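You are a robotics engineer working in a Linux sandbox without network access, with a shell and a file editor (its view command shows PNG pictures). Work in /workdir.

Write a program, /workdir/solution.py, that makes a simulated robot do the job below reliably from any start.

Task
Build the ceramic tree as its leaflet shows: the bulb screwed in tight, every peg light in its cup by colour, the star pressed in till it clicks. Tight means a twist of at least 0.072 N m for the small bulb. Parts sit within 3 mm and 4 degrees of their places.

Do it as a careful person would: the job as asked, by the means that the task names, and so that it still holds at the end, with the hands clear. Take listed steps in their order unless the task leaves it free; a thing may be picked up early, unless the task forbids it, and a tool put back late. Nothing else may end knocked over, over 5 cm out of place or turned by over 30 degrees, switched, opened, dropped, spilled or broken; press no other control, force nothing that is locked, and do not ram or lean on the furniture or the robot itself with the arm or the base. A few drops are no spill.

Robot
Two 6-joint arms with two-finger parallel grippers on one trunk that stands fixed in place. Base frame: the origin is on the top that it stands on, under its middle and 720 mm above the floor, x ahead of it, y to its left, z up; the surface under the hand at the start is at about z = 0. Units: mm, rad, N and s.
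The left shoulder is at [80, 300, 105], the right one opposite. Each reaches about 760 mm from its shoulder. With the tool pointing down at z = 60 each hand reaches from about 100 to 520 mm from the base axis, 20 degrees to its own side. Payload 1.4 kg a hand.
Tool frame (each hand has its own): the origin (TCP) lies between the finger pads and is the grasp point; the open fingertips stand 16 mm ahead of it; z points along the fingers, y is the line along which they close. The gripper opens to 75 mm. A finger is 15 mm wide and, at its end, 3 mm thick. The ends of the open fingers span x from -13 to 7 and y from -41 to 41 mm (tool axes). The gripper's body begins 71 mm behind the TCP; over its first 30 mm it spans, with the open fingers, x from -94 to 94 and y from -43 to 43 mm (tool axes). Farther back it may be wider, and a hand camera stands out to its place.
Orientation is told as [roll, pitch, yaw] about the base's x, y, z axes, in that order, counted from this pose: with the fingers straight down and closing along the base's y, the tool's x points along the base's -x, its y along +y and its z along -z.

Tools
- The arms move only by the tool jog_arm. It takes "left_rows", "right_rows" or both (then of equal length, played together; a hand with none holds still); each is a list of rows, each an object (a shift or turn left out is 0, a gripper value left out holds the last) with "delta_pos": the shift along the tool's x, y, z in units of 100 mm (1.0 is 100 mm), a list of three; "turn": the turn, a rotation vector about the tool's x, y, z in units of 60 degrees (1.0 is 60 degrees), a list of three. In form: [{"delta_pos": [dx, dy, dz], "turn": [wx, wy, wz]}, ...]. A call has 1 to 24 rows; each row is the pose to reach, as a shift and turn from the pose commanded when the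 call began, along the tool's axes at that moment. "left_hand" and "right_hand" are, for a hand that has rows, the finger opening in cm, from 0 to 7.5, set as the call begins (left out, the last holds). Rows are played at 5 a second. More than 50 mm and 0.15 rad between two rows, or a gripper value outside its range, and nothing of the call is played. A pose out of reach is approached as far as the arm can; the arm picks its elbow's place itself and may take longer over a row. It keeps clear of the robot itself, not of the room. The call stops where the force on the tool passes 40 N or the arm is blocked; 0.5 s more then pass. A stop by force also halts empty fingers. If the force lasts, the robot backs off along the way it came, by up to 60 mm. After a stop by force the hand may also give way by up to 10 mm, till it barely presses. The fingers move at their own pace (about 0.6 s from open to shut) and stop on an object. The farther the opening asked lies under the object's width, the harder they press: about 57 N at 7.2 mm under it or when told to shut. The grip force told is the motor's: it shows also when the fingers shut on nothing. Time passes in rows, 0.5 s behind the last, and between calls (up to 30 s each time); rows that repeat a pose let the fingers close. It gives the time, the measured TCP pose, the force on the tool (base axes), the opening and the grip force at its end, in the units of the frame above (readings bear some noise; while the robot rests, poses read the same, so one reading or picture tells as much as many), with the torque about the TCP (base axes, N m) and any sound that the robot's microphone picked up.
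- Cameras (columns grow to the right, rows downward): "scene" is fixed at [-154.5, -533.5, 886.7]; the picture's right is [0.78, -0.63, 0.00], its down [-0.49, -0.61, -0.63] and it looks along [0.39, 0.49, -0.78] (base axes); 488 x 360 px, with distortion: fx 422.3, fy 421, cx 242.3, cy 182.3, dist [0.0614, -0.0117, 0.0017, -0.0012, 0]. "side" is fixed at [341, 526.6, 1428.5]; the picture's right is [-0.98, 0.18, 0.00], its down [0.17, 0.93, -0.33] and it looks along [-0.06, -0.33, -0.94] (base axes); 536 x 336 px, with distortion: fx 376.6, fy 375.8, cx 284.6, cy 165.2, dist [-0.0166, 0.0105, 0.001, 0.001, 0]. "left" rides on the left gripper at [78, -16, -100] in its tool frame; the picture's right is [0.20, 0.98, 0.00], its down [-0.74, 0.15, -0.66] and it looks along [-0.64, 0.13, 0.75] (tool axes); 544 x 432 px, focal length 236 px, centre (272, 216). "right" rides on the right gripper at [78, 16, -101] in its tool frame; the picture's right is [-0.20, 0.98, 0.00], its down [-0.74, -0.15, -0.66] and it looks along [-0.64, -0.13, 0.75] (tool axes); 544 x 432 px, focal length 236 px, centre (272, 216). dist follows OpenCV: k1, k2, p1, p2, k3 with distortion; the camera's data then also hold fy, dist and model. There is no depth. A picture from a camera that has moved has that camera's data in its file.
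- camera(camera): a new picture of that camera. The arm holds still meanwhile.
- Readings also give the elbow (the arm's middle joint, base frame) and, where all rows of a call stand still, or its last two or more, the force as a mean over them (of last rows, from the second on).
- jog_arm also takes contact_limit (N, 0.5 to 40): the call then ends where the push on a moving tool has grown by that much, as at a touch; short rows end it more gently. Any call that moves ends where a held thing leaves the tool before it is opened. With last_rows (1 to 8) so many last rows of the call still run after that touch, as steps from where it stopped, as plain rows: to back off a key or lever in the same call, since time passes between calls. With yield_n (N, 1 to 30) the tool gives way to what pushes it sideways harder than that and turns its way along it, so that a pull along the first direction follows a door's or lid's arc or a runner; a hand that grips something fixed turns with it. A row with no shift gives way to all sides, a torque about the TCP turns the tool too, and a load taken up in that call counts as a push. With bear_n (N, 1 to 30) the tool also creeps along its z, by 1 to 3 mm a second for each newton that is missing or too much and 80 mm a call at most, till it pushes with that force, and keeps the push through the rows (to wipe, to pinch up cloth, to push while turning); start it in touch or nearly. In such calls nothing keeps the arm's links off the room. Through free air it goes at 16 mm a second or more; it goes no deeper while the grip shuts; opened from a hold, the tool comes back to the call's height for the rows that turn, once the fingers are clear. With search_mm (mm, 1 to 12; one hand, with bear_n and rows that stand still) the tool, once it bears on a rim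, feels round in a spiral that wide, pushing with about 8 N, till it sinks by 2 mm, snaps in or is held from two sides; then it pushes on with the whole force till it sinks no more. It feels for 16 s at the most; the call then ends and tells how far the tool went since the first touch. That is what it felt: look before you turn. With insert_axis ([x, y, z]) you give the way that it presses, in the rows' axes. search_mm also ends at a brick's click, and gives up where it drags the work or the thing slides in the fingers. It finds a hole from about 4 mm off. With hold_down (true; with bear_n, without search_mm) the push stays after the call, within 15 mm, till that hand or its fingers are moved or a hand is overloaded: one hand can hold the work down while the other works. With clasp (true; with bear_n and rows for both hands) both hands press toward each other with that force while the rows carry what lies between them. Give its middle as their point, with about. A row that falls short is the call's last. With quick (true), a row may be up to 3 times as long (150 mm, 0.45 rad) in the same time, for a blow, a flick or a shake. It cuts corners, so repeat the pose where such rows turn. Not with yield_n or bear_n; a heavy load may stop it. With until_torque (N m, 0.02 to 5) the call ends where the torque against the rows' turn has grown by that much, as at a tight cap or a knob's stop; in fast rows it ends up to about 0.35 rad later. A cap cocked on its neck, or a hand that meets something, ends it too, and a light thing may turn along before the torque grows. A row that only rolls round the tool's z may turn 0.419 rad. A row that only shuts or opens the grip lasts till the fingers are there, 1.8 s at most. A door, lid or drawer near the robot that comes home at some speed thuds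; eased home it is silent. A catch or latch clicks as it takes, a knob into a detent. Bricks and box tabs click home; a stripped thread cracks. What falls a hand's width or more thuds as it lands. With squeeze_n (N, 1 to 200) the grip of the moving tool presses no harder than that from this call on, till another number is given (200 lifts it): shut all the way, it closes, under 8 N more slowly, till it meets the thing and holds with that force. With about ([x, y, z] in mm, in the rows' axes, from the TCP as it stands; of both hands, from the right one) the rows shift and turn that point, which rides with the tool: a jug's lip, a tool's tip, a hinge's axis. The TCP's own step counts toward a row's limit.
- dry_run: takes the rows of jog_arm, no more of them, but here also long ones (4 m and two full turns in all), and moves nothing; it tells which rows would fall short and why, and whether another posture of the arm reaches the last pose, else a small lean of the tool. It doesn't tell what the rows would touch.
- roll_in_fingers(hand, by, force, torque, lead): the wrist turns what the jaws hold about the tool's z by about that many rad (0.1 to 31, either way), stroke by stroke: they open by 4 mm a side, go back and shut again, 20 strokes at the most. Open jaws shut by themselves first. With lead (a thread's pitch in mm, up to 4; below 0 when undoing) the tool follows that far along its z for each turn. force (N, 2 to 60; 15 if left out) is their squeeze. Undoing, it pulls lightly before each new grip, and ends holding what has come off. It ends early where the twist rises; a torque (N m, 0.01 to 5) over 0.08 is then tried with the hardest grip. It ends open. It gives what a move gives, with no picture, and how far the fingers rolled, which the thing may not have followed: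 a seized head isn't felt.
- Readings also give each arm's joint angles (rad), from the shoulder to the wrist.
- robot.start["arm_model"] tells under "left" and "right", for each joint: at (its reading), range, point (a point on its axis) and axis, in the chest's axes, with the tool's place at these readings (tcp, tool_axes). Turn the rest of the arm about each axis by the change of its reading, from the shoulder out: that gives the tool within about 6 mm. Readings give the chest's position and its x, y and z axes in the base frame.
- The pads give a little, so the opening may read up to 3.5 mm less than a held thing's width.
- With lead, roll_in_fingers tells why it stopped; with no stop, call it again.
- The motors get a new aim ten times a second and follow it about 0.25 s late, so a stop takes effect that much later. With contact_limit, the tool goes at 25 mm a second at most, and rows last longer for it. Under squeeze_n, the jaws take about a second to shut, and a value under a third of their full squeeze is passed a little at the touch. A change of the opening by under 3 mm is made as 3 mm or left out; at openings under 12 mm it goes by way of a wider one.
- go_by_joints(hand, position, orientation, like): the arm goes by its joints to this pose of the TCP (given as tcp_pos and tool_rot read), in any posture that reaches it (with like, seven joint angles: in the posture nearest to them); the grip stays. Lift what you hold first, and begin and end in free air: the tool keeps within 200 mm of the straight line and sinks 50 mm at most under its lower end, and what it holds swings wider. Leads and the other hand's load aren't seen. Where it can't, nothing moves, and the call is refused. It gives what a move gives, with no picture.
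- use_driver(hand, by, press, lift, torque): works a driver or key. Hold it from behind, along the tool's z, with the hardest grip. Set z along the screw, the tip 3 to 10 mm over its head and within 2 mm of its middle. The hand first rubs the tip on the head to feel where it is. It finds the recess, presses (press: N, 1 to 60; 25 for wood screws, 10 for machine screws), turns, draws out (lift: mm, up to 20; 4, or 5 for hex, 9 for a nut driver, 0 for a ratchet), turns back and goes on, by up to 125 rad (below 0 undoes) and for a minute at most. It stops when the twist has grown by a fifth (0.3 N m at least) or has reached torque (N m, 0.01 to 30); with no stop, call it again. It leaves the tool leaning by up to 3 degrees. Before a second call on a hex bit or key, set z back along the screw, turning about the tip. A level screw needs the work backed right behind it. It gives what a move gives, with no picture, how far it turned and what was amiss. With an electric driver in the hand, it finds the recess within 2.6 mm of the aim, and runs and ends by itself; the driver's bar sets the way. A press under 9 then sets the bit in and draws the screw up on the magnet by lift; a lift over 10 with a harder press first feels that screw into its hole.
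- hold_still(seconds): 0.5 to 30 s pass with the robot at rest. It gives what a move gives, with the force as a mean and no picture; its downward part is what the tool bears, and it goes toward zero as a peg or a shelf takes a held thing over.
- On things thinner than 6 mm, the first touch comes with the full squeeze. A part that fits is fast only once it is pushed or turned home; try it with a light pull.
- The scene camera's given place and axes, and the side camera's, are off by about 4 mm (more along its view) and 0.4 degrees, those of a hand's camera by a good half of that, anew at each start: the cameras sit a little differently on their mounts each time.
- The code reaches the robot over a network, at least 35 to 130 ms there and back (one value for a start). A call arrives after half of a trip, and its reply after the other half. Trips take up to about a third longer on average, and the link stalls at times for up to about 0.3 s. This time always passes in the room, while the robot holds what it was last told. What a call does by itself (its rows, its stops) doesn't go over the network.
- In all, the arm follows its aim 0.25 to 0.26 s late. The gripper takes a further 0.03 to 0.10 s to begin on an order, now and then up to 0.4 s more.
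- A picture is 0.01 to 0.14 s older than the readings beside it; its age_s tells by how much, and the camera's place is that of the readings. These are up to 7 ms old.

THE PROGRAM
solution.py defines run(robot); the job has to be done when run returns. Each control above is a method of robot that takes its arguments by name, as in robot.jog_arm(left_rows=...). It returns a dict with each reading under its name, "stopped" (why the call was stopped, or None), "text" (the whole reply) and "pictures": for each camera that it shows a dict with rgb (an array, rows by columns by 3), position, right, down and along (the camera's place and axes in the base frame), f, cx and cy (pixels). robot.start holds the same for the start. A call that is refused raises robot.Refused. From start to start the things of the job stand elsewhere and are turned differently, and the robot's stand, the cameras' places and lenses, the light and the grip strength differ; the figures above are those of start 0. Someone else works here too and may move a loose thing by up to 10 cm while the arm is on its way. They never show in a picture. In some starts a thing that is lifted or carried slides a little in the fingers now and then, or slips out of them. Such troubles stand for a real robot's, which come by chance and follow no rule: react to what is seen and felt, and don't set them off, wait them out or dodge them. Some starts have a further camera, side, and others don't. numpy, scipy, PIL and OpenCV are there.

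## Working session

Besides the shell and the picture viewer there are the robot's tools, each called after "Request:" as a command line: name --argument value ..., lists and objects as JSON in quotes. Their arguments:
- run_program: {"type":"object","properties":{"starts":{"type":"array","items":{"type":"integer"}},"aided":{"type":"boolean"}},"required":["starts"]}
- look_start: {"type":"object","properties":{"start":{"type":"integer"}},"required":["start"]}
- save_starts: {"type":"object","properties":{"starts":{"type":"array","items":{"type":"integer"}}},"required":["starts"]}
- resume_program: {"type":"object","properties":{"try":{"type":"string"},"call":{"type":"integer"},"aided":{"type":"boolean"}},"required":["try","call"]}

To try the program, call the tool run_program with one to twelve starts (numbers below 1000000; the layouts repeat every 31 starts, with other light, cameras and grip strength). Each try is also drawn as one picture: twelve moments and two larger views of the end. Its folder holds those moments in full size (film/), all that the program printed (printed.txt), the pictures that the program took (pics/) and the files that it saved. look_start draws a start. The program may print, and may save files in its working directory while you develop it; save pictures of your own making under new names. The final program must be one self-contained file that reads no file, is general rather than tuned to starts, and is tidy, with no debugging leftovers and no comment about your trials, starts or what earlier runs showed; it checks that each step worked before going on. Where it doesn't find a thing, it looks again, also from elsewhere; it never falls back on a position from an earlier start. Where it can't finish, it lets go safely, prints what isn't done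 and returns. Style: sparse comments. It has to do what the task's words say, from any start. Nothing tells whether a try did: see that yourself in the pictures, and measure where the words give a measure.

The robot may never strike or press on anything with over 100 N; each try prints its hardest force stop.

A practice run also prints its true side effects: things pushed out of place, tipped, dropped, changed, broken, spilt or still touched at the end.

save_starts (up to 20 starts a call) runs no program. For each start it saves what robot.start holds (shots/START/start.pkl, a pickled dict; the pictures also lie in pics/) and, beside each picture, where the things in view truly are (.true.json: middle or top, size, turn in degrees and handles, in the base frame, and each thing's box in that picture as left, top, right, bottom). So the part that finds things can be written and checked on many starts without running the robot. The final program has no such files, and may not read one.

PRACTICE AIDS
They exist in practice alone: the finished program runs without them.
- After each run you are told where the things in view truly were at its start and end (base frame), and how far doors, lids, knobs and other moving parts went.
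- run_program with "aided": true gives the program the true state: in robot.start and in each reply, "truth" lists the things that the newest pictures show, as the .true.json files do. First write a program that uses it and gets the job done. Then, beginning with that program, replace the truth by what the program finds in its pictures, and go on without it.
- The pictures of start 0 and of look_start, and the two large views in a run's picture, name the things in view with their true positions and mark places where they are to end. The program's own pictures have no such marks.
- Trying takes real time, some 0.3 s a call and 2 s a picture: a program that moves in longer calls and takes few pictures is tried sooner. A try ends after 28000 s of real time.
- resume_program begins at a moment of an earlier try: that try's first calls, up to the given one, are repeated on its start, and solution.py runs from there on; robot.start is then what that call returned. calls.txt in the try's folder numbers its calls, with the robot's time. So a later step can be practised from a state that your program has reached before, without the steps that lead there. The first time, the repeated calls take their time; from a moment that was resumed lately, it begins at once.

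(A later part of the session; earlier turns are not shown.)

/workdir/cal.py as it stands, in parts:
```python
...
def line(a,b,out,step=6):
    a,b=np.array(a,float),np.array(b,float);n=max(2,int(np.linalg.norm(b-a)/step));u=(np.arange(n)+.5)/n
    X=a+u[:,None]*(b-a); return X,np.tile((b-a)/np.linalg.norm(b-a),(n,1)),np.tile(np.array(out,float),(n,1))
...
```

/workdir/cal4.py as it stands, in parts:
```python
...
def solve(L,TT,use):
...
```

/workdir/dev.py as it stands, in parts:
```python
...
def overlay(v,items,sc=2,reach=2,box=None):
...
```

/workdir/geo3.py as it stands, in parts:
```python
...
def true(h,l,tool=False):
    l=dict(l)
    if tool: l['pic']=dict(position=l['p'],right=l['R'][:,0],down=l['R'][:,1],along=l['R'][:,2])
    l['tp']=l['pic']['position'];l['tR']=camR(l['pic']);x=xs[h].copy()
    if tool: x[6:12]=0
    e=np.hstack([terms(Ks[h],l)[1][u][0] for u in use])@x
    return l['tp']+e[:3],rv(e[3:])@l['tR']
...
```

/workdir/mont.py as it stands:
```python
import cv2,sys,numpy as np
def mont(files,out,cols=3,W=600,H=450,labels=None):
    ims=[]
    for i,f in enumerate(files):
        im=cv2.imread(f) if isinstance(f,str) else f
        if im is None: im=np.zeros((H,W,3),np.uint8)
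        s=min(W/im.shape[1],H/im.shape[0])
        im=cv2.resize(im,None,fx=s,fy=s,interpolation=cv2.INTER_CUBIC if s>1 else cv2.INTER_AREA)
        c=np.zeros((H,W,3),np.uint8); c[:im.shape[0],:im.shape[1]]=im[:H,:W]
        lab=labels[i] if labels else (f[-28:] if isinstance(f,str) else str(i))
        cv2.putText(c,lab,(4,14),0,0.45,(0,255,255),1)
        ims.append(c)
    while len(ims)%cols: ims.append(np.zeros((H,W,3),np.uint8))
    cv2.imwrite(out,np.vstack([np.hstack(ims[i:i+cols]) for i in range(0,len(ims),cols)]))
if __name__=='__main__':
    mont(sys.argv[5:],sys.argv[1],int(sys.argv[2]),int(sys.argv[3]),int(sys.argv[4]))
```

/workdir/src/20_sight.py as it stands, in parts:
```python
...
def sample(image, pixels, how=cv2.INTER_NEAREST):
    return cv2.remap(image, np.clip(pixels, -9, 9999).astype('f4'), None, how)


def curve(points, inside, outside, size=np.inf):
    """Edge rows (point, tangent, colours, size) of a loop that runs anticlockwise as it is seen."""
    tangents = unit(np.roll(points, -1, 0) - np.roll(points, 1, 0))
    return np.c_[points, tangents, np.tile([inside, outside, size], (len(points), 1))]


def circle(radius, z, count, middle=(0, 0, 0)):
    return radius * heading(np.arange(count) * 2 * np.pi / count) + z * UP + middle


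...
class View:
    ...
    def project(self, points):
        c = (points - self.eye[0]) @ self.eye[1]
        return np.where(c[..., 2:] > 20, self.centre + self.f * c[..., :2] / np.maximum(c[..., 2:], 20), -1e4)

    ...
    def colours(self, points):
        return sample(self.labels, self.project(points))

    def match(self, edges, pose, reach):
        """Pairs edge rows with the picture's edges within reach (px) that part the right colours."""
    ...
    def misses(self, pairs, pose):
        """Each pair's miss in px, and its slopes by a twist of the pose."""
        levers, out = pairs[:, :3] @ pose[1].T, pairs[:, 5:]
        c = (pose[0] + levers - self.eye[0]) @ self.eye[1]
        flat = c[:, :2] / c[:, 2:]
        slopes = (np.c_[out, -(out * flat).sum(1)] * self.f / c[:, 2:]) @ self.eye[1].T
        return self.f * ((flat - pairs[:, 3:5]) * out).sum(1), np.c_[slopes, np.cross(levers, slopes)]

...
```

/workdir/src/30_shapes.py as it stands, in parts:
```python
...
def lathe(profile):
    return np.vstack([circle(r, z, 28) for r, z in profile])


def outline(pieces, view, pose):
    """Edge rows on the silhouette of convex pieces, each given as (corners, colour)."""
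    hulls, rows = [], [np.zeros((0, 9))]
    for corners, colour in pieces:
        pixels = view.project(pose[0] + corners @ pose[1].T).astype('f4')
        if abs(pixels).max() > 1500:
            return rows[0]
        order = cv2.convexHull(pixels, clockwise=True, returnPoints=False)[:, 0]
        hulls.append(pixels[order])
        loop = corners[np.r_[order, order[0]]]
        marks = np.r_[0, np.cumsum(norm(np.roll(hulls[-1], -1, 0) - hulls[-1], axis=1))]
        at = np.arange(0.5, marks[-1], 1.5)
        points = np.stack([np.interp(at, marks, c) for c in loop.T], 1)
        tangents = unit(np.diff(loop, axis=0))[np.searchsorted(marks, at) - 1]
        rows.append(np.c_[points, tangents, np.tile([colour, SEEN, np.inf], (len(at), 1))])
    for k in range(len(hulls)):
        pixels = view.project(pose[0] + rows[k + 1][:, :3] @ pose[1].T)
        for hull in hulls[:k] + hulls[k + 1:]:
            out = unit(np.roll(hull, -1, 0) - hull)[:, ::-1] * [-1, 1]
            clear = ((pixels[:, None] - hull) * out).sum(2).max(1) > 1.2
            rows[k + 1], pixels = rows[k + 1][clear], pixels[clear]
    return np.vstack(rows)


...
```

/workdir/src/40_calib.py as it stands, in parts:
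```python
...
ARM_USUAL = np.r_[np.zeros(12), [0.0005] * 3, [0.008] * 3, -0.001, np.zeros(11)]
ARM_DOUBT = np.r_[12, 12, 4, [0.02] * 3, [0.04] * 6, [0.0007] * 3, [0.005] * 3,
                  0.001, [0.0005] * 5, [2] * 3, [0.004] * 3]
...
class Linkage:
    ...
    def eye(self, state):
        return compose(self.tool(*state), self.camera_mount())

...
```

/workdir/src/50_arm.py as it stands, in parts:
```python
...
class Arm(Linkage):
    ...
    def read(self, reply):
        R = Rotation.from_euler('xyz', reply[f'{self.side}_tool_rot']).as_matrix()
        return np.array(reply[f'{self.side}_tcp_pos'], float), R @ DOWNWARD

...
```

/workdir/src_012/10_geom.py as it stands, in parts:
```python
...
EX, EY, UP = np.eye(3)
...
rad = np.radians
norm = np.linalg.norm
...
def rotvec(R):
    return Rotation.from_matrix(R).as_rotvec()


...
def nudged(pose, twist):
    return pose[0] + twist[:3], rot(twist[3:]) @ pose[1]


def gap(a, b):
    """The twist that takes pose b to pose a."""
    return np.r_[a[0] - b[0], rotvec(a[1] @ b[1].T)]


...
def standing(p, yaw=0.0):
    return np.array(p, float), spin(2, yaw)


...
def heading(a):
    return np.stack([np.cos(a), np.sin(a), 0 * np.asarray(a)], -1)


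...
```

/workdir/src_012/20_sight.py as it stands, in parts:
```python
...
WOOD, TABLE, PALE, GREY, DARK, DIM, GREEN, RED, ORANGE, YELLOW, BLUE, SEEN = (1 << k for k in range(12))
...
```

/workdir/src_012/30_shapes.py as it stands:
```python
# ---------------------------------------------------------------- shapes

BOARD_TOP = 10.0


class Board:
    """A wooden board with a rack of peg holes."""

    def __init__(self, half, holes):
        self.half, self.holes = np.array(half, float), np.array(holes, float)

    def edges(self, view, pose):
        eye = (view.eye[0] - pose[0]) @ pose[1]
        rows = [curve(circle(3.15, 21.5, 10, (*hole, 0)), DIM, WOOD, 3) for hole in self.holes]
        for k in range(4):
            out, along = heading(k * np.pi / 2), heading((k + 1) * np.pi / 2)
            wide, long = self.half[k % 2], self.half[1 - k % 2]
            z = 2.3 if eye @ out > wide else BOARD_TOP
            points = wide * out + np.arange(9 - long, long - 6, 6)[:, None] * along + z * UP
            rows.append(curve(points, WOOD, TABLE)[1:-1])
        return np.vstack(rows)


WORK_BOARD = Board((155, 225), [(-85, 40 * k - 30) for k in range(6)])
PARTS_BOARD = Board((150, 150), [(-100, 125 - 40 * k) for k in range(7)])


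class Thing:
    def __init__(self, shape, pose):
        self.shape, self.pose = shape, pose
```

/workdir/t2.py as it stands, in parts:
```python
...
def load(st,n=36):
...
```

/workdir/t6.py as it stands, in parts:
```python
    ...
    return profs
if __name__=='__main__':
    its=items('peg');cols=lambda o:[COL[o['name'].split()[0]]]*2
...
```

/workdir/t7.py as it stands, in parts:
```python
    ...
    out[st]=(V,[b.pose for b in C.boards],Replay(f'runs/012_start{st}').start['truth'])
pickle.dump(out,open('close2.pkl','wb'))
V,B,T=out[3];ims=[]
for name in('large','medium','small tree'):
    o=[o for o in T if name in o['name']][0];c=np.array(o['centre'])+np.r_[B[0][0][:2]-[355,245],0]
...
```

View /workdir/v/a.png

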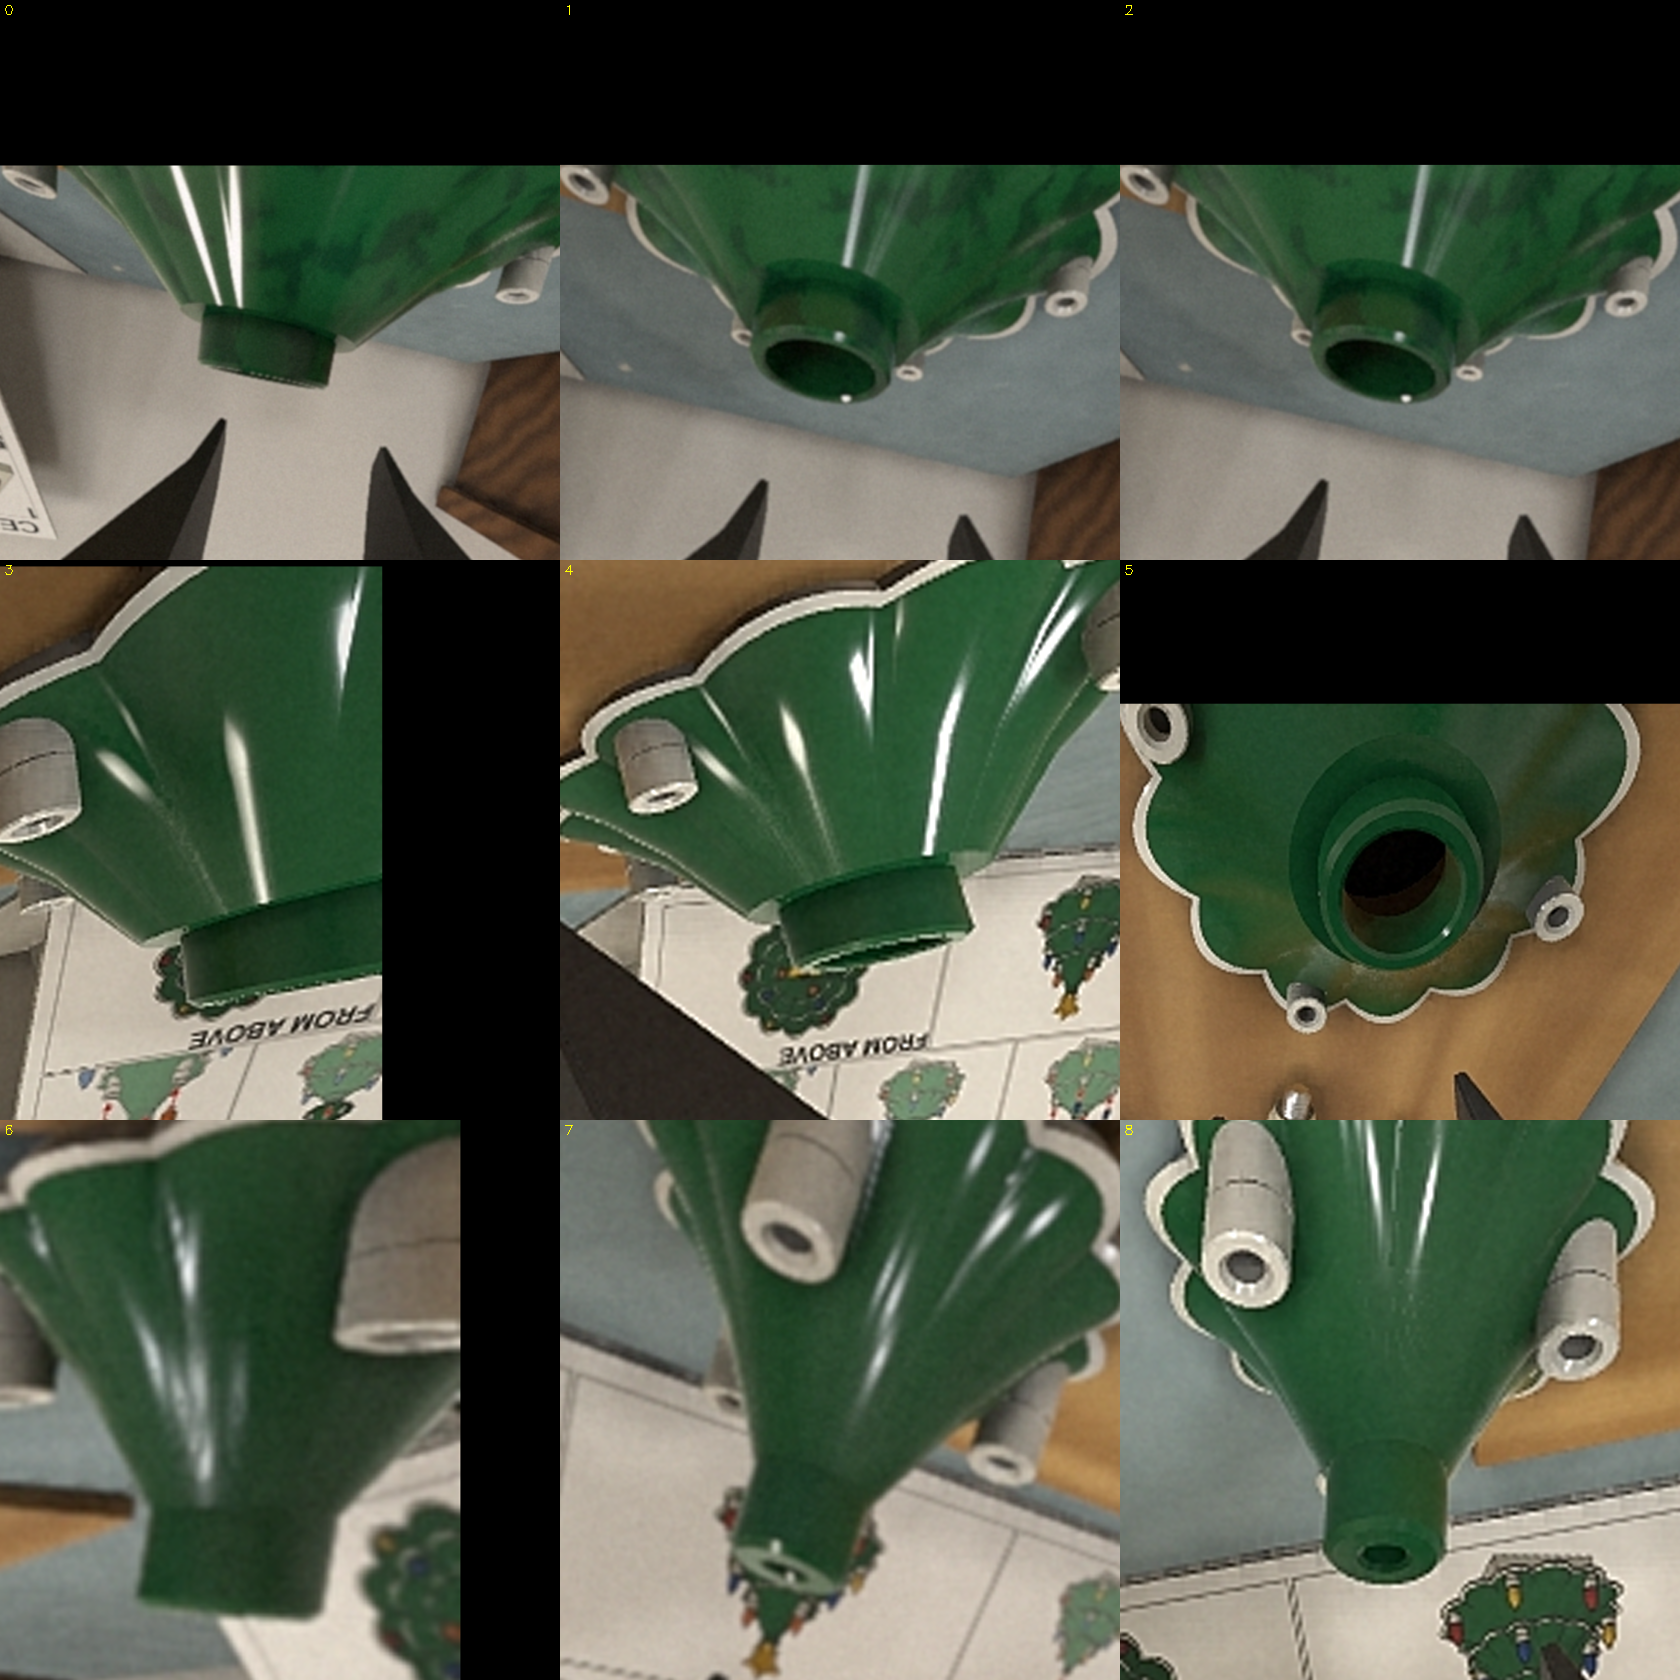

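```bash
cd /workdir && sed -i 's/ARM_USUAL = .*/ARM_USUAL = np.r_[np.zeros(12), 0.001, 0.0005, 0.0004, 0.0057, 0.0096, 0.005, -0.001, np.zeros(11)]/; s/\[0.0007\] \* 3, \[0.005\] \* 3,/[0.0004] * 3, [0.002] * 3,/' src/40_calib.py && cat > t8.py <<'E'
from dev import *
D=pickle.load(open('close2.pkl','rb'))
class P:
    def __init__(s,f,x): s.f=f;s.x=x
    def edges(s,v,pose): return s.f(s.x,v,pose)
def paramfit(f,x,its,iters=4,maxd=260,doubt=np.diag([3,3,.15,.003,.003,.1]),sig=1.):
    x=np.array(x,float)
    for k in range(iters):
        H=np.eye(len(x))/sig**2;g=0;ms=[]
        for it in its:
            vs=[v for v in it['views'] if norm(v.eye[0]-it['pose'][0])<maxd];dd=it.get('doubt',doubt)
            p=it['pose']=fit(P(f,x),it['pose0'] if k==0 else nudged(it['pose'],[0,0,(it['pose0'][0][2]-it['pose'][0][2])*(dd[2,2]<1),0,0,0][:3]*np.ones(3).tolist().__len__()//3 if 0 else np.zeros(6)),vs,dd,(5,3,2) if k==0 else(2,))
            Hh=np.zeros((len(x)+6,)*2);gg=np.zeros(len(x)+6);Pi=np.linalg.inv(dd@dd.T);Hh[-6:,-6:]=Pi;gg[-6:]=Pi@gap(p,it['pose0'])*[0,0,1,1,1,0]
            for v in vs:
                E=f(x,v,p);pr=v.match(E,p,2)
                if len(pr)<5: continue
                m,J=v.misses(pr,p);A=[]
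                for j in range(len(x)):
                    y=x.copy();y[j]+=.05;E2=f(y,v,p)
                    u=v.project(p[0]+E2[:,:3]@p[1].T);u0=v.project(p[0]+pr[:,:3]@p[1].T);i=norm(u[None]-u0[:,None],axis=2).argmin(1)
                    A.append(np.clip(((u[i]-u0)*pr[:,5:]).sum(1)/.05,-8,8))
                A=np.c_[np.array(A).T,J];w=1/(1+(m/.6)**2)**2/.25;Hh+=A.T@(A*w[:,None]);gg+=A.T@(w*m);ms.append(m)
            n=len(x);K=Hh[:n,n:]@np.linalg.inv(Hh[n:,n:]);H+=Hh[:n,:n]-K@Hh[n:,:n];g=g+gg[:n]-K@gg[n:]
        x-=np.linalg.solve(H,g)
    ms=np.concatenate(ms);print('  x',x.round(2),'sd',np.sqrt(np.diag(np.linalg.inv(H))).round(2),'mad',np.median(abs(ms)).round(2),len(ms),[it['pose'][0].round(1) for it in its])
    return x
def world(st,c):
    V,B,T=D[st]
    if st==3: pb=(np.array([373.,-330,0]),) 
    return np.array(c,float)+np.r_[B[0][0][:2]-[355,245],0]
def tierf(N):
    def f(x,v,pose):
        a=(np.arange(12*14)+.5)*2*np.pi/168
        rows=[curve((x[0]-x[1]*(1-abs(np.cos(6*a)))-x[6]*np.sin(12*a)**2)[:,None]*heading(a)+x[2]*UP,GREEN,PALE)[np.isin(np.arange(168)%14,(6,7),invert=True)]]
        rows+=[curve(circle(x[5],x[4],12,x[3]*heading(k*2*np.pi/N)),GREY|DARK|DIM,PALE,3) for k in range(N)]
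        return np.vstack(rows)
    return f
ims=[];TP={}
if __name__=='__main__':
  for name,N,x0,h,nk in(('large',6,[92,12,5,83.9,21,3.2,0],66,[23,54,31,44,43]),('medium',4,[68.3,8.9,5,58.6,24,3.2,0],62,[17,51,24,42,32]),('small tree',3,[43.9,5.5,5,33.6,30,3.2,0],66,[10,54,10.5,44,16])):
    its=[]
    for st in D:
        o=[o for o in D[st][2] if name in o['name']][0];c=world(st,o['centre'])
        p=standing(c-[0,0,h/2],rad(o['yaw']));dd=np.diag([5,5,.15,.003,.003,.1]) if not o['tilt'] else np.diag([5,5,5,.2,.2,.1])
        vs=[v for v in D[st][0] if norm(v.eye[0]-c)<400];p=fit(P(tierf(N),x0),p,vs,dd,(20,10,5,3))
        its.append(dict(pose0=p if o['tilt'] else (np.r_[p[0][:2],10],p[1]),pose=p,views=vs,doubt=dd))
    print(name);x=paramfit(tierf(N),x0,its,maxd=330)
    for it in its: it['pose0']=it['pose'];it['doubt']=np.diag([.2,.2,.05,.001,.001,.001])
    def cups(y,v,pose):
        E=outline([(lathe([(y[0],y[1]-7),(y[0],y[1])])+y[2]*heading(k*2*np.pi/N),PALE|GREY) for k in range(N)],v,pose);E[:,7]=GREEN;return E[E[:,2]>y[1]-6.5]
    paramfit(cups,[7,x[4]+.7,x[3]],its)
    def neck(y,v,pose):
        E=outline([(lathe([(y[0],y[1]),(y[0],y[5]-1.5),(y[0]-1.5,y[5])]),GREEN),(lathe([(y[4],y[3]),(y[2],y[1])]),GREEN)],v,pose);return E[E[:,2]>y[3]+1]
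    y=paramfit(neck,nk+[h],its,iters=8,sig=2)
    it=its[0];v=min([v for v in it['views'] if norm(v.eye[0]-it['pose'][0])<250 and v.colours(it['pose'][0][None,None]+[0,0,50])[0,0]],key=lambda v:v.eye[0][2]);ims.append(overlay(v,[(P(neck,y),it['pose']),(P(tierf(N),x),it['pose'])],3,box=(it['pose'][0]+[0,0,40],130)))
  its=[dict(pose0=standing(D[st][1][0][0]+D[st][1][0][1]@[-60,-158,10]),views=D[st][0]) for st in D]
  for it in its: it['pose']=it['pose0']
  def stand(x,v,pose):
    return np.vstack([curve(circle(x[0],x[1],60),DARK|DIM|GREY,PALE),])
  print('stand');x=paramfit(stand,[25,46],its,maxd=350);print([it['pose'][0]-it['pose0'][0] for it in its])
  for it in its: it['pose0']=it['pose'];it['doubt']=np.diag([.2,.2,.05,.001,.001,.001])
  def ring(y,v,pose):
    E=outline([(lathe([(y[0],y[1]),(y[0],y[4]-y[3]),(y[2],y[4])]),PALE)],v,pose);return E
  y=paramfit(ring,[31,32,29,3,46],its,iters=6,sig=2)
  def sock(y,v,pose):
    E=np.vstack([curve(circle(y[0],y[1],24),DARK|DIM,SEEN),curve(circle(y[2],y[1],30),DARK,SEEN)]);return E
  it=its[1]
  for v in sorted([v for v in it['views'] if v.colours(it['pose'][0][None,None]+[0,0,40])[0,0]],key=lambda v:norm(v.eye[0]-it['pose'][0]))[:3]:
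    w=copy.copy(v) if 0 else v;im=overlay(v,[(P(ring,y),it['pose']),(P(stand,x),it['pose']),(P(sock,[6,40,10]),it['pose'])],3,box=(it['pose'][0]+[0,0,40],90));ims.append((255*(im/255.)**.6).astype('u1'))
  mont(ims,'v/a.png',3,560,560)
E
python3 t8.py
```

```text
large
  x [91.67 11.    4.93 83.97 20.16  2.92 -0.04] sd [0.05 0.09 0.12 0.04 0.12 0.02 0.06] mad 0.16 1849 [array([474.4, 396.7,   9.6]), array([412.4, 406.5,  10.2])]Traceback (most recent call last):
  File "/workdir/t8.py", line 51, in <module>
    paramfit(cups,[7,x[4]+.7,x[3]],its)
    ~~~~~~~~^^^^^^^^^^^^^^^^^^^^^^^^^^^
  File "/workdir/t8.py", line 25, in paramfit
    ms=np.concatenate(ms);print('  x',x.round(2),'sd',np.sqrt(np.diag(np.linalg.inv(H))).round(2),'mad',np.median(abs(ms)).round(2),len(ms),[it['pose'][0].round(1) for it in its])
ValueError: need at least one array to concatenate
```

View /workdir/v/a.png

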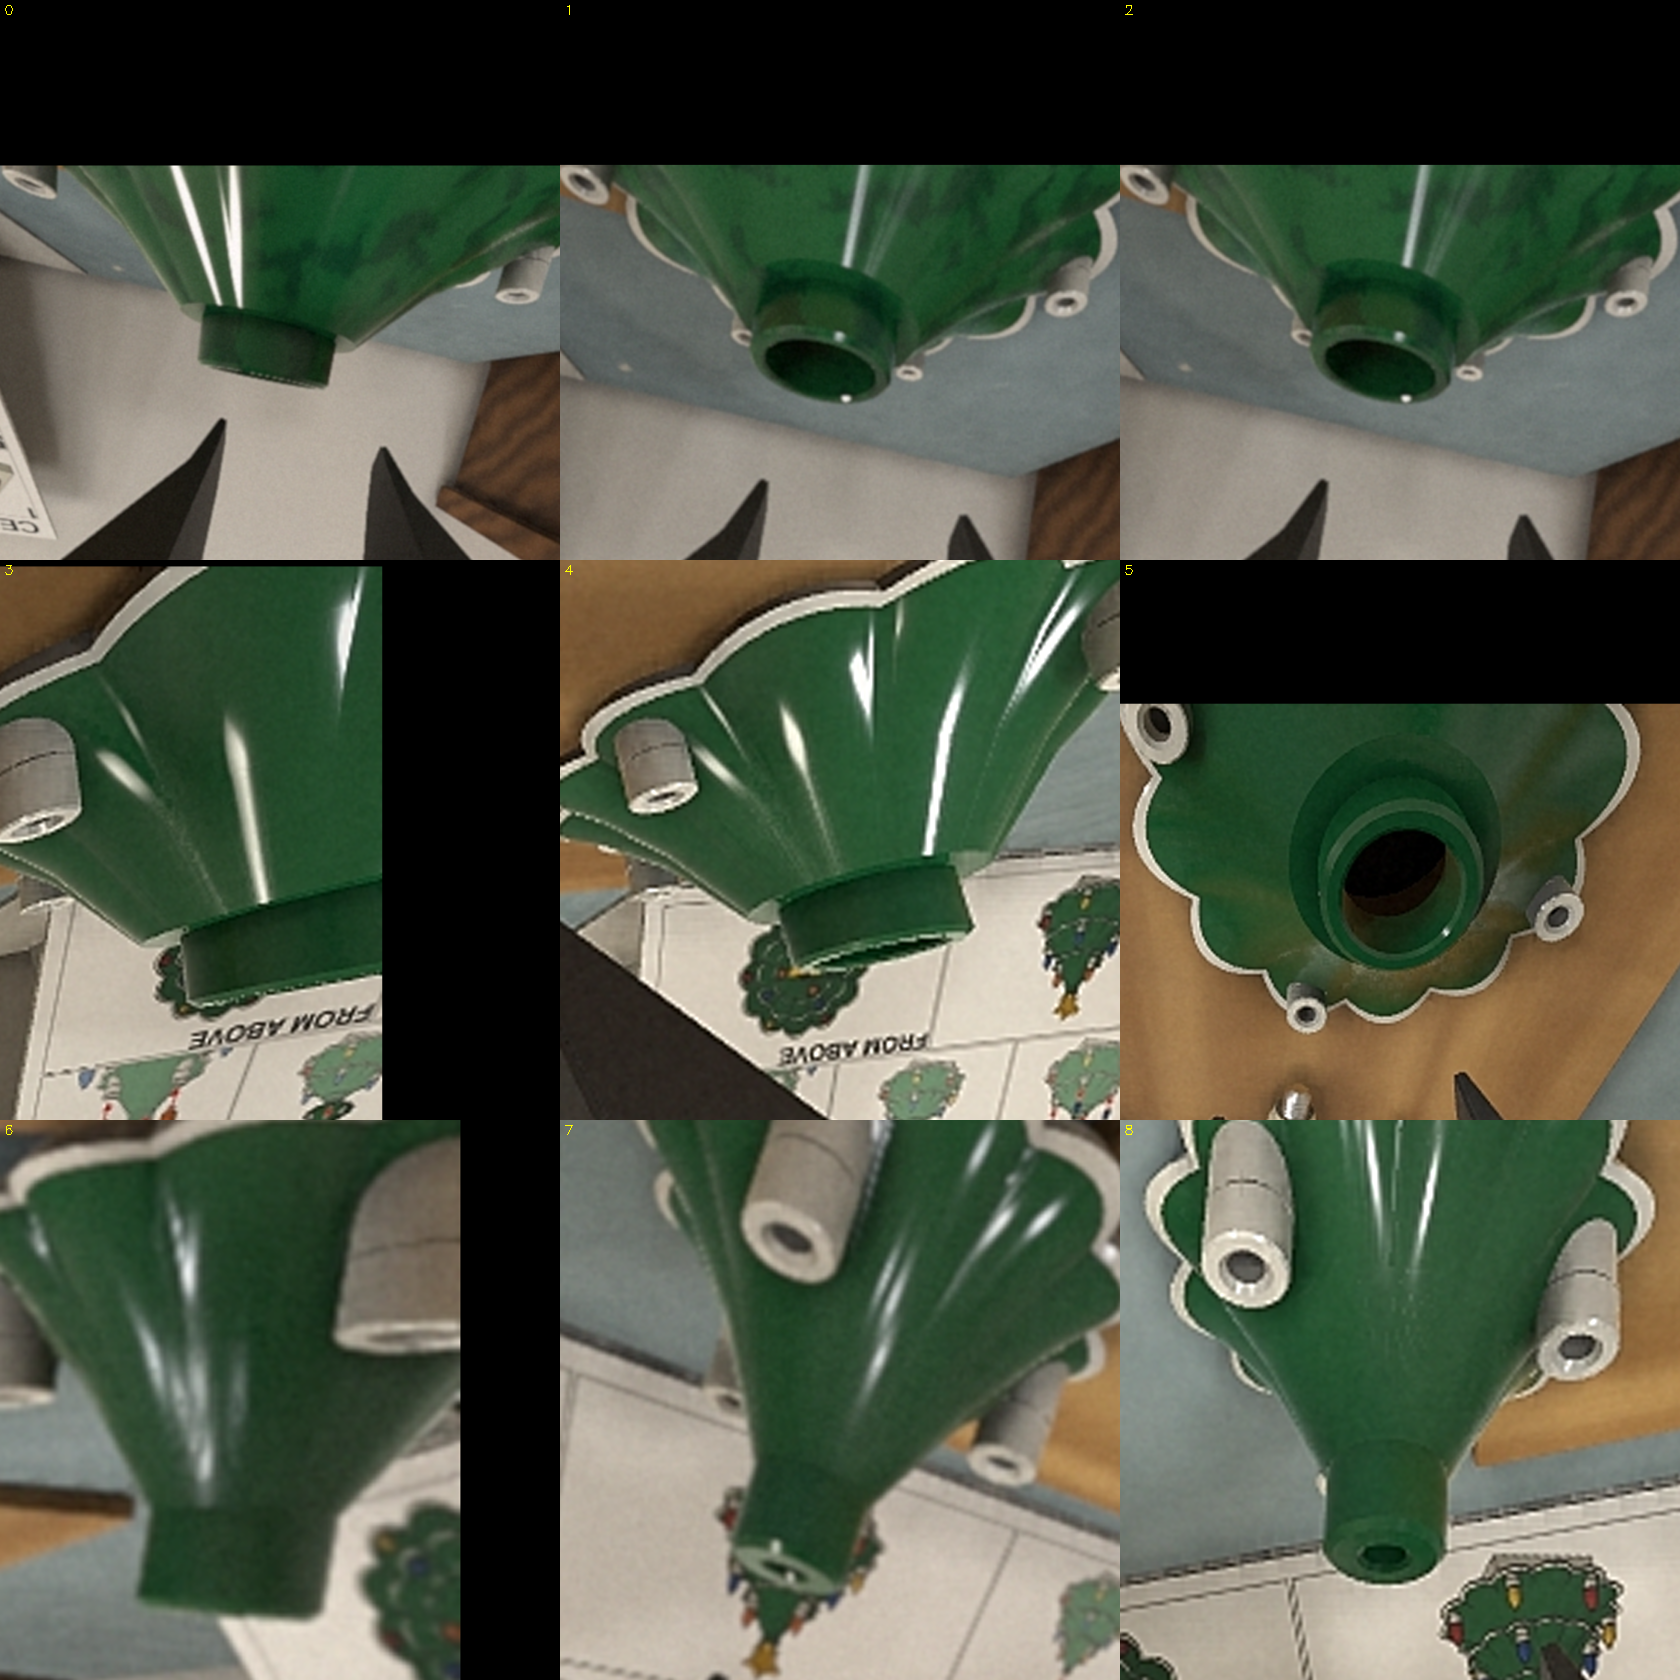

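```bash
cd /workdir && python3 - <<'E'
s=open('src/30_shapes.py').read()
s=s.replace("""        if abs(pixels).max() > 1500:
            return rows[0]
""","""        if abs(pixels).max() > 1500:
            continue
""")
open('src/30_shapes.py','w').write(s)
s=open('t8.py').read()
s=s.replace("maxd=260","maxd=330").replace("ms=np.concatenate(ms);","ms=np.concatenate(ms+[[0]]);")
open('t8.py','w').write(s)
E
python3 t8.py
```

```text
large
  x [91.67 11.    4.93 83.97 20.16  2.92 -0.04] sd [0.05 0.09 0.12 0.04 0.12 0.02 0.06] mad 0.16 1850 [array([474.4, 396.7,   9.6]), array([412.4, 406.5,  10.2])]
  x [ 7.1  21.42 84.07] sd [0.03 0.09 0.05] mad 0.16 534 [array([474.6, 396.7,   9.6]), array([412.3, 406.4,  10.2])]
  x [23.74 53.59 28.3  41.92 41.84 65.8 ] sd [0.05 0.88 1.21 1.46 1.67 0.06] mad 0.39 666 [array([474.9, 396.5,   9.6]), array([412.2, 406.7,  10.2])]
medium
  x [68.12  8.08  5.23 58.7  23.35  3.02 -0.  ] sd [0.03 0.06 0.11 0.03 0.11 0.02 0.04] mad 0.15 3073 [array([ 405.8, -241.9,   10. ]), array([ 395.2, -285.1,   10. ])]
  x [ 7.07 24.64 58.77] sd [0.02 0.06 0.03] mad 0.15 704 [array([ 405.6, -241.9,   10. ]), array([ 395.1, -285. ,   10. ])]
  x [17.83 52.01 20.9  40.11 31.62 61.95] sd [0.03 0.74 0.71 0.12 0.11 0.04] mad 0.28 883 [array([ 406. , -241.8,   10. ]), array([ 395.4, -285. ,   10. ])]
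small tree
  x [43.91  5.    5.4  33.71 29.69  3.06  0.  ] sd [0.03 0.08 0.15 0.04 0.16 0.03 0.05] mad 0.23 2284 [array([447.5,   1.3,   7.4]), array([391.1, 221. ,  10. ])]
  x [ 6.99 30.37 33.73] sd [0.03 0.07 0.04] mad 0.26 610 [array([447.8,   1.1,   7.3]), array([391.2, 221. ,  10. ])]
  x [10.77 53.54  9.98 42.04 14.42 65.74] sd [0.02 1.31 0.49 1.85 0.7  0.05] mad 0.36 1053 [array([448. ,   0.9,   7.4]), array([391.3, 221. ,  10. ])]
stand
  x [23.36 44.02] sd [0.03 0.11] mad 0.78 863 [array([303.6,  85.4,   9.8]), array([295.7,  87. ,   9.8])]
[array([-0.435, -0.563, -0.177]), array([-0.442,  0.344, -0.175])]
  x [30.02 30.53 28.46  2.91 43.86] sd [0.04 0.05 0.1  0.13 0.07] mad 0.55 1183 [array([305.8,  85.6,   9.7]), array([297.9,  87.2,   9.5])]
```

View /workdir/v/a.png

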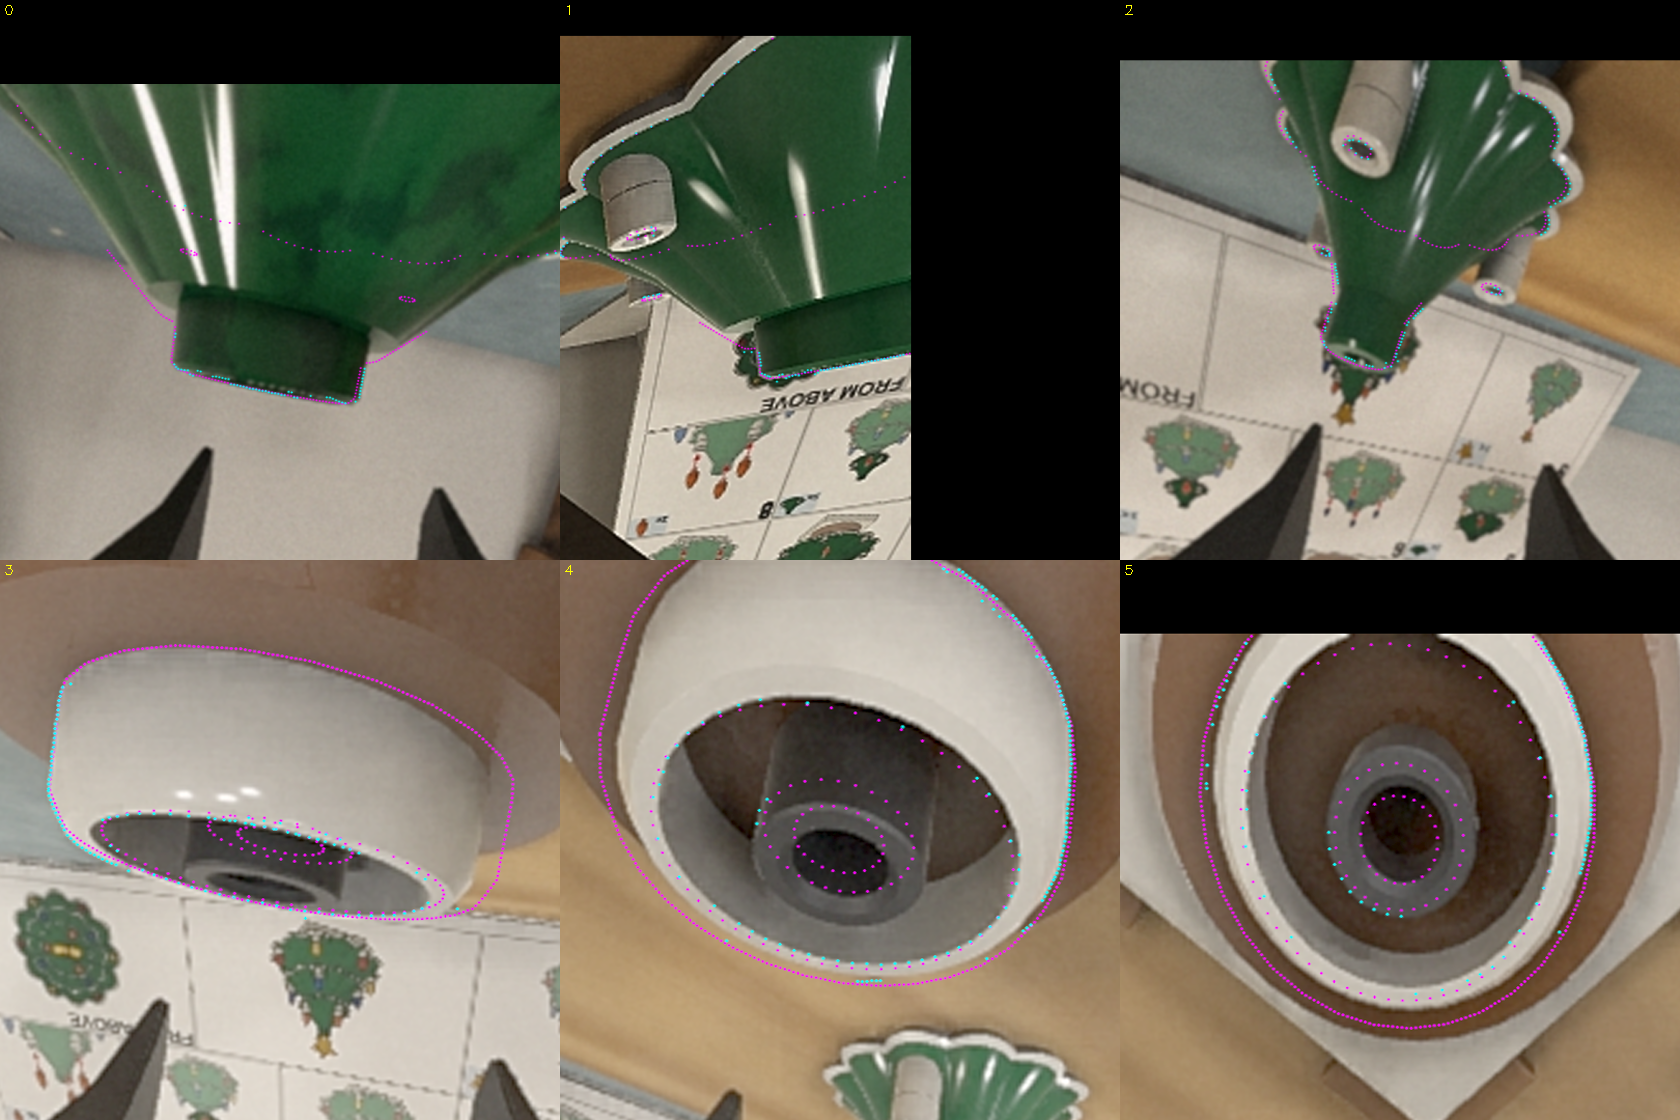

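```bash
cd /workdir && cat > t9.py <<'E'
from t8 import *
its=[dict(pose0=standing(D[st][1][0][0]+D[st][1][0][1]@[-60,-158,10]),views=D[st][0]) for st in D]
for it in its: it['pose']=it['pose0']
def stand(y,v,pose):
    return np.vstack([outline([(lathe([(y[0],y[1]),(y[0],y[3]-2.5),(y[2],y[3])]),PALE)],v,pose),curve(circle(y[4],y[3],80),DARK|DIM|GREY,PALE)])
y=paramfit(stand,[28,30,26.5,44,23.7],its,iters=6,sig=2);print([it['pose'][0]-it['pose0'][0] for it in its])
for it in its: it['pose0']=it['pose'];it['doubt']=np.diag([.2,.2,.05,.001,.001,.001])
def sock(y,v,pose): return np.vstack([curve(circle(5.6,44.5,24),DIM,SEEN),curve(circle(7,46,24),DIM,SEEN),curve(circle(10.5,46,30),DARK,SEEN),curve(circle(38,30,70),DARK,SEEN),curve(circle(48,8,70),DARK,SEEN)])
ims=[];it=its[1]
for v in sorted([v for v in it['views'] if v.colours(it['pose'][0][None,None]+[0,0,40])[0,0]],key=lambda v:norm(v.eye[0]-it['pose'][0]))[:3]:
    im=overlay(v,[(P(stand,y),it['pose']),(P(sock,0),it['pose'])],3,box=(it['pose'][0]+[0,0,40],120));ims.append((255*(im/255.)**.6).astype('u1'))
def star(x,v,pose):
    R,r,t,h,cr,cz,sr,cr2=x;pcs=[]
    for k in range(5):
        a=np.pi/2+k*2*np.pi/5
        pts=[(0,0),(r*np.cos(a-np.pi/5),r*np.sin(a-np.pi/5)),(R*np.cos(a),R*np.sin(a)),(r*np.cos(a+np.pi/5),r*np.sin(a+np.pi/5))]
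        pcs.append((np.array([(s*t,u,w+h) for u,w in pts for s in(-1,1)]),YELLOW))
    pcs+=[(lathe([(cr,cz),(cr2,h-10)]),YELLOW)]
    return outline(pcs,v,pose)
its=[dict(pose0=standing(D[st][1][1][0]+D[st][1][1][1]@[60,-70,12]),views=D[st][0],doubt=np.diag([1,1,.05,.02,.02,.1])) for st in D]
for it in its: it['pose']=it['pose0']
x=paramfit(star,[25,11,4.5,36,6.5,13,3,6],its,iters=8,sig=2,maxd=260);print([(it['pose'][0]-it['pose0'][0],rotvec(it['pose'][1])) for it in its])
for it in its:
  for v in sorted([v for v in it['views'] if v.colours(it['pose'][0][None,None]+[0,0,20])[0,0]],key=lambda v:norm(v.eye[0]-it['pose'][0]))[:3]:
    ims.append(overlay(v,[(P(star,x),it['pose'])],4,box=(it['pose'][0]+[0,0,30],40*236/norm(v.eye[0]-it['pose'][0]-[0,0,30])+10)))
mont(ims,'v/a.png',3,520,520)
E
python3 t9.py
```

```text
  x [28.07 30.32 26.1  44.37 22.75] sd [0.01 0.08 0.04 0.08 0.01] mad 0.34 3082 [array([303.9,  85.7,  10. ]), array([295.7,  86.2,  10. ])]
[array([-0.06 , -0.289, -0.03 ]), array([-0.398, -0.408, -0.028])]
  x [24.4  12.1   5.19 36.08  7.21 12.07  3.    5.37] sd [0.03 0.04 0.03 0.04 0.04 0.06 2.   0.07] mad 0.31 1745 [array([ 441.2, -400.9,   11.8]), array([ 420.4, -425.4,   12.1])]
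[(array([ 0.602, -0.203, -0.172]), array([ 0.002, -0.007,  0.012])), (array([ 0.542, -0.182,  0.139]), array([-0.001, -0.006,  0.004]))]
```

View /workdir/v/a.png

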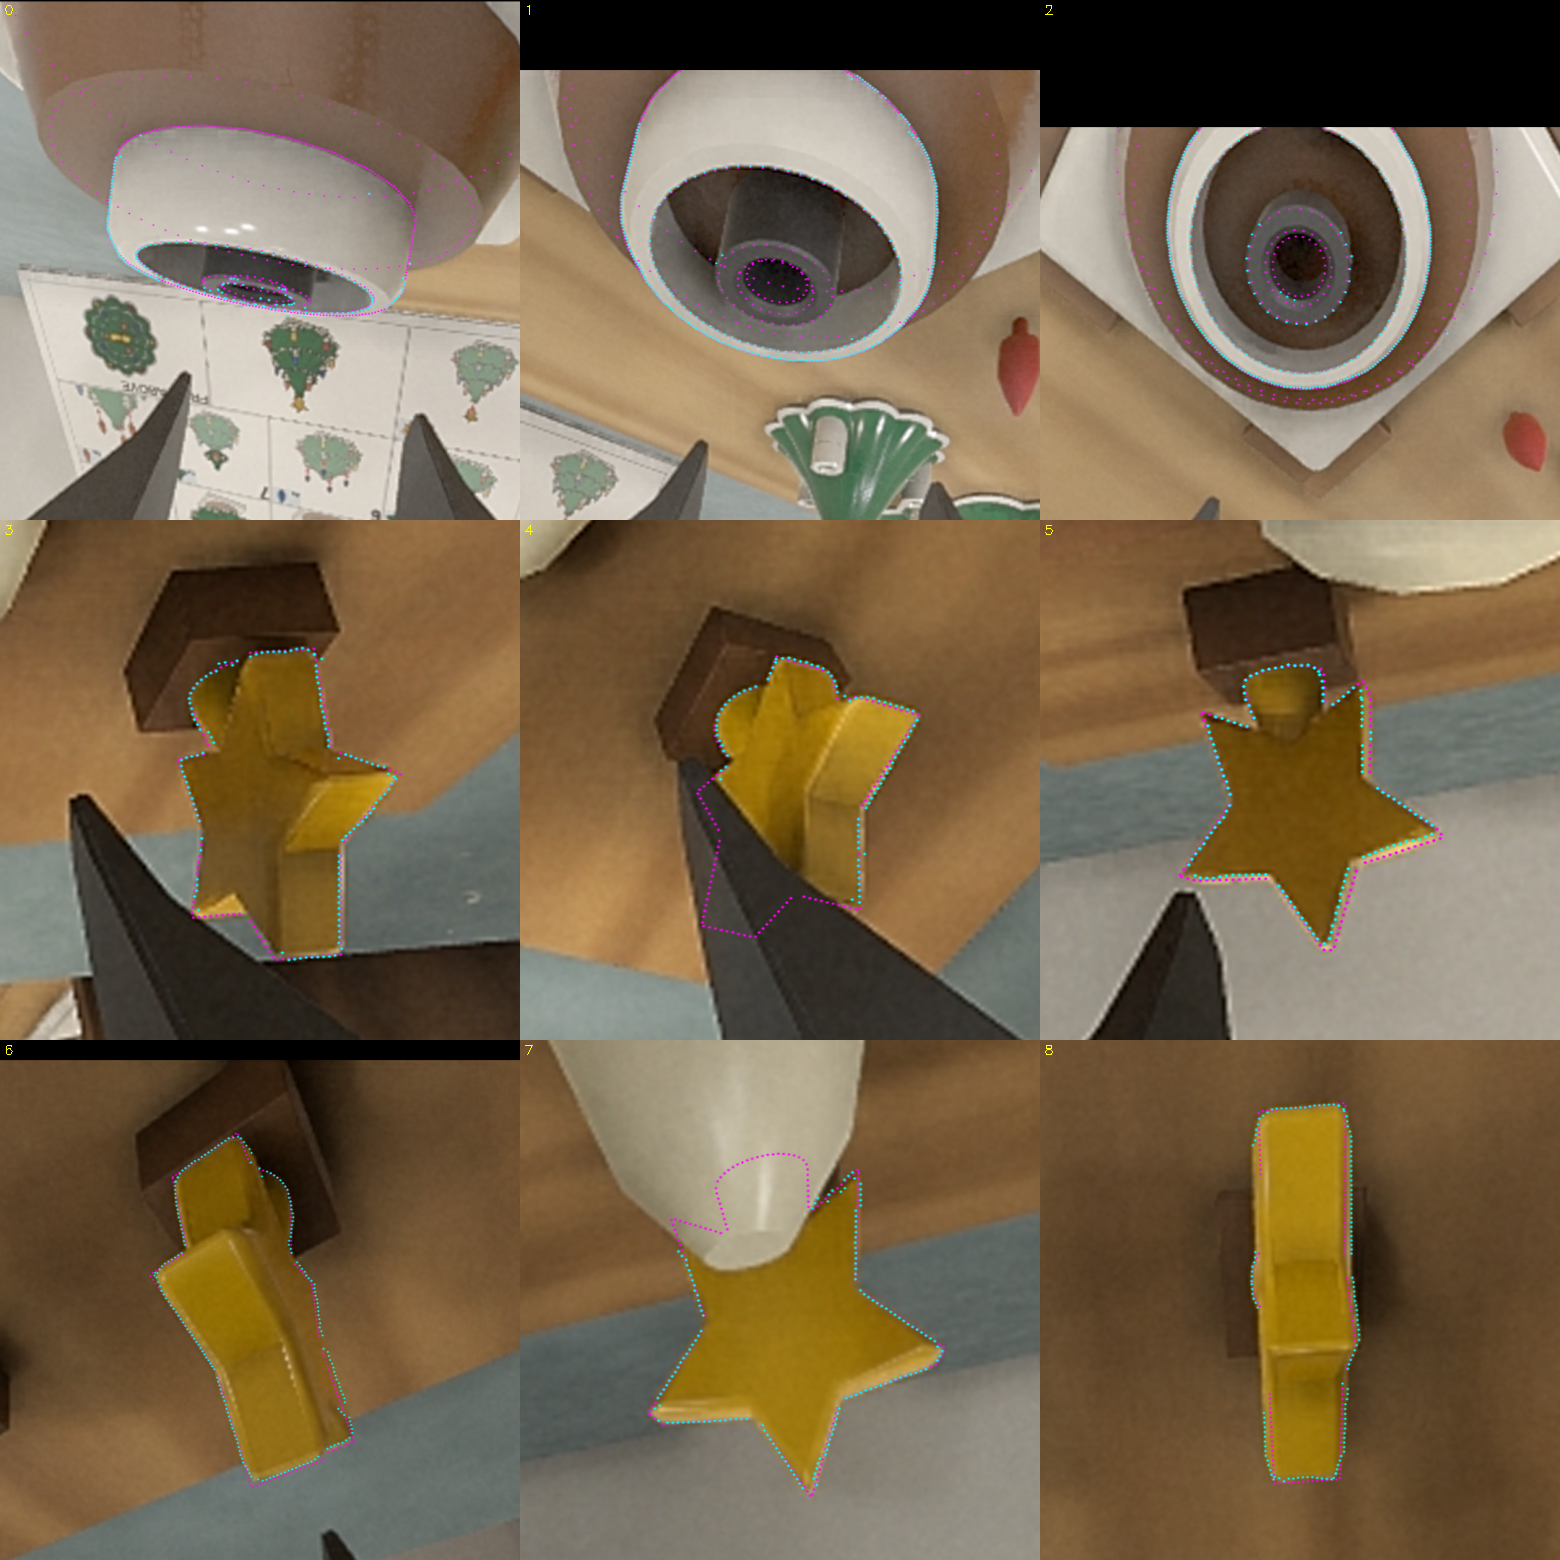

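```bash
cd /workdir && python3 - <<'E'
import json,glob
R=set()
for s in range(40):
    T={}
    for f in glob.glob(f'shots/{s}/pics/*.true.json'):
        for o in json.load(open(f))['things']: T[o['name']]=o
    if 'tree leaflet' in T:
        l=T['tree leaflet'];R.add((tuple(l['centre']),l['yaw'],tuple(T.get('tree work board',{}).get('centre',())),tuple(T.get('tree stand',{}).get('centre',()))))
for r in sorted(R): print(r)
E
cat > t10.py <<'E'
from t8 import *
V,B,T=D[7];ims=[]
for b,(x0,x1,y0,y1),z in((B[0],(-130,10,-230,210),21),(B[1],(-130,90,-150,160),21),(B[1],(-130,90,-150,160),24)):
    g=np.stack(np.meshgrid(np.arange(x0,x1,.5),np.arange(y0,y1,.5),indexing='ij'),-1);Pt=b[0]+np.dstack([g,np.full(g.shape[:2],z)])@b[1].T
    st=[]
    for v in V:
        u=v.project(Pt);im=sample(v.rgb,u,cv2.INTER_LINEAR);d=Pt-v.eye[0];ok=(sample(v.labels,u)>0)&(-d[...,2]>.7*norm(d,axis=2));im[~ok]=np.nan;st.append(im)
    im=np.nan_to_num(np.nanmedian(st,0))[...,::-1];im=np.ascontiguousarray((255*(im/255)**.7).astype('u1'))
    for x in range(x0,x1,10): cv2.line(im,(0,(x-x0)*2),(8,(x-x0)*2),(0,255,255));cv2.putText(im,str(x),(10,(x-x0)*2+4),0,.3,(0,255,255))
    for y in range(y0,y1,20): cv2.line(im,((y-y0)*2,0),((y-y0)*2,8),(0,255,255));cv2.putText(im,str(y),((y-y0)*2-8,18),0,.3,(0,255,255))
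    ims.append(im)
o=np.zeros((720,1240,3),'u1');o[:280,:880]=ims[0];o[280:,:620]=ims[1];o[280:,620:]=ims[2];cv2.imwrite('v/a.png',o)
E
python3 t10.py 2>/dev/null
```

```text
((590.0, 60.0, 133.0), -90.0, (305.0, 295.0, 11.0), (245.0, 137.0, 33.0))
((639.0, -32.0, 133.0), -91.0, (355.0, 245.0, 11.0), (295.0, 87.0, 33.0))
((640.0, 10.0, 133.0), -90.0, (355.0, 245.0, 11.0), (295.0, 87.0, 33.0))
((640.0, 89.0, 133.0), -89.0, (355.0, 295.0, 11.0), (295.0, 137.0, 33.0))
((643.0, -6.0, 133.0), -91.0, (355.0, 245.0, 11.0), (295.0, 87.0, 33.0))
((644.0, 22.0, 133.0), -89.0, (355.0, 245.0, 11.0), (295.0, 87.0, 33.0))
((647.0, 13.0, 133.0), -90.0, (355.0, 245.0, 11.0), (295.0, 87.0, 33.0))
```

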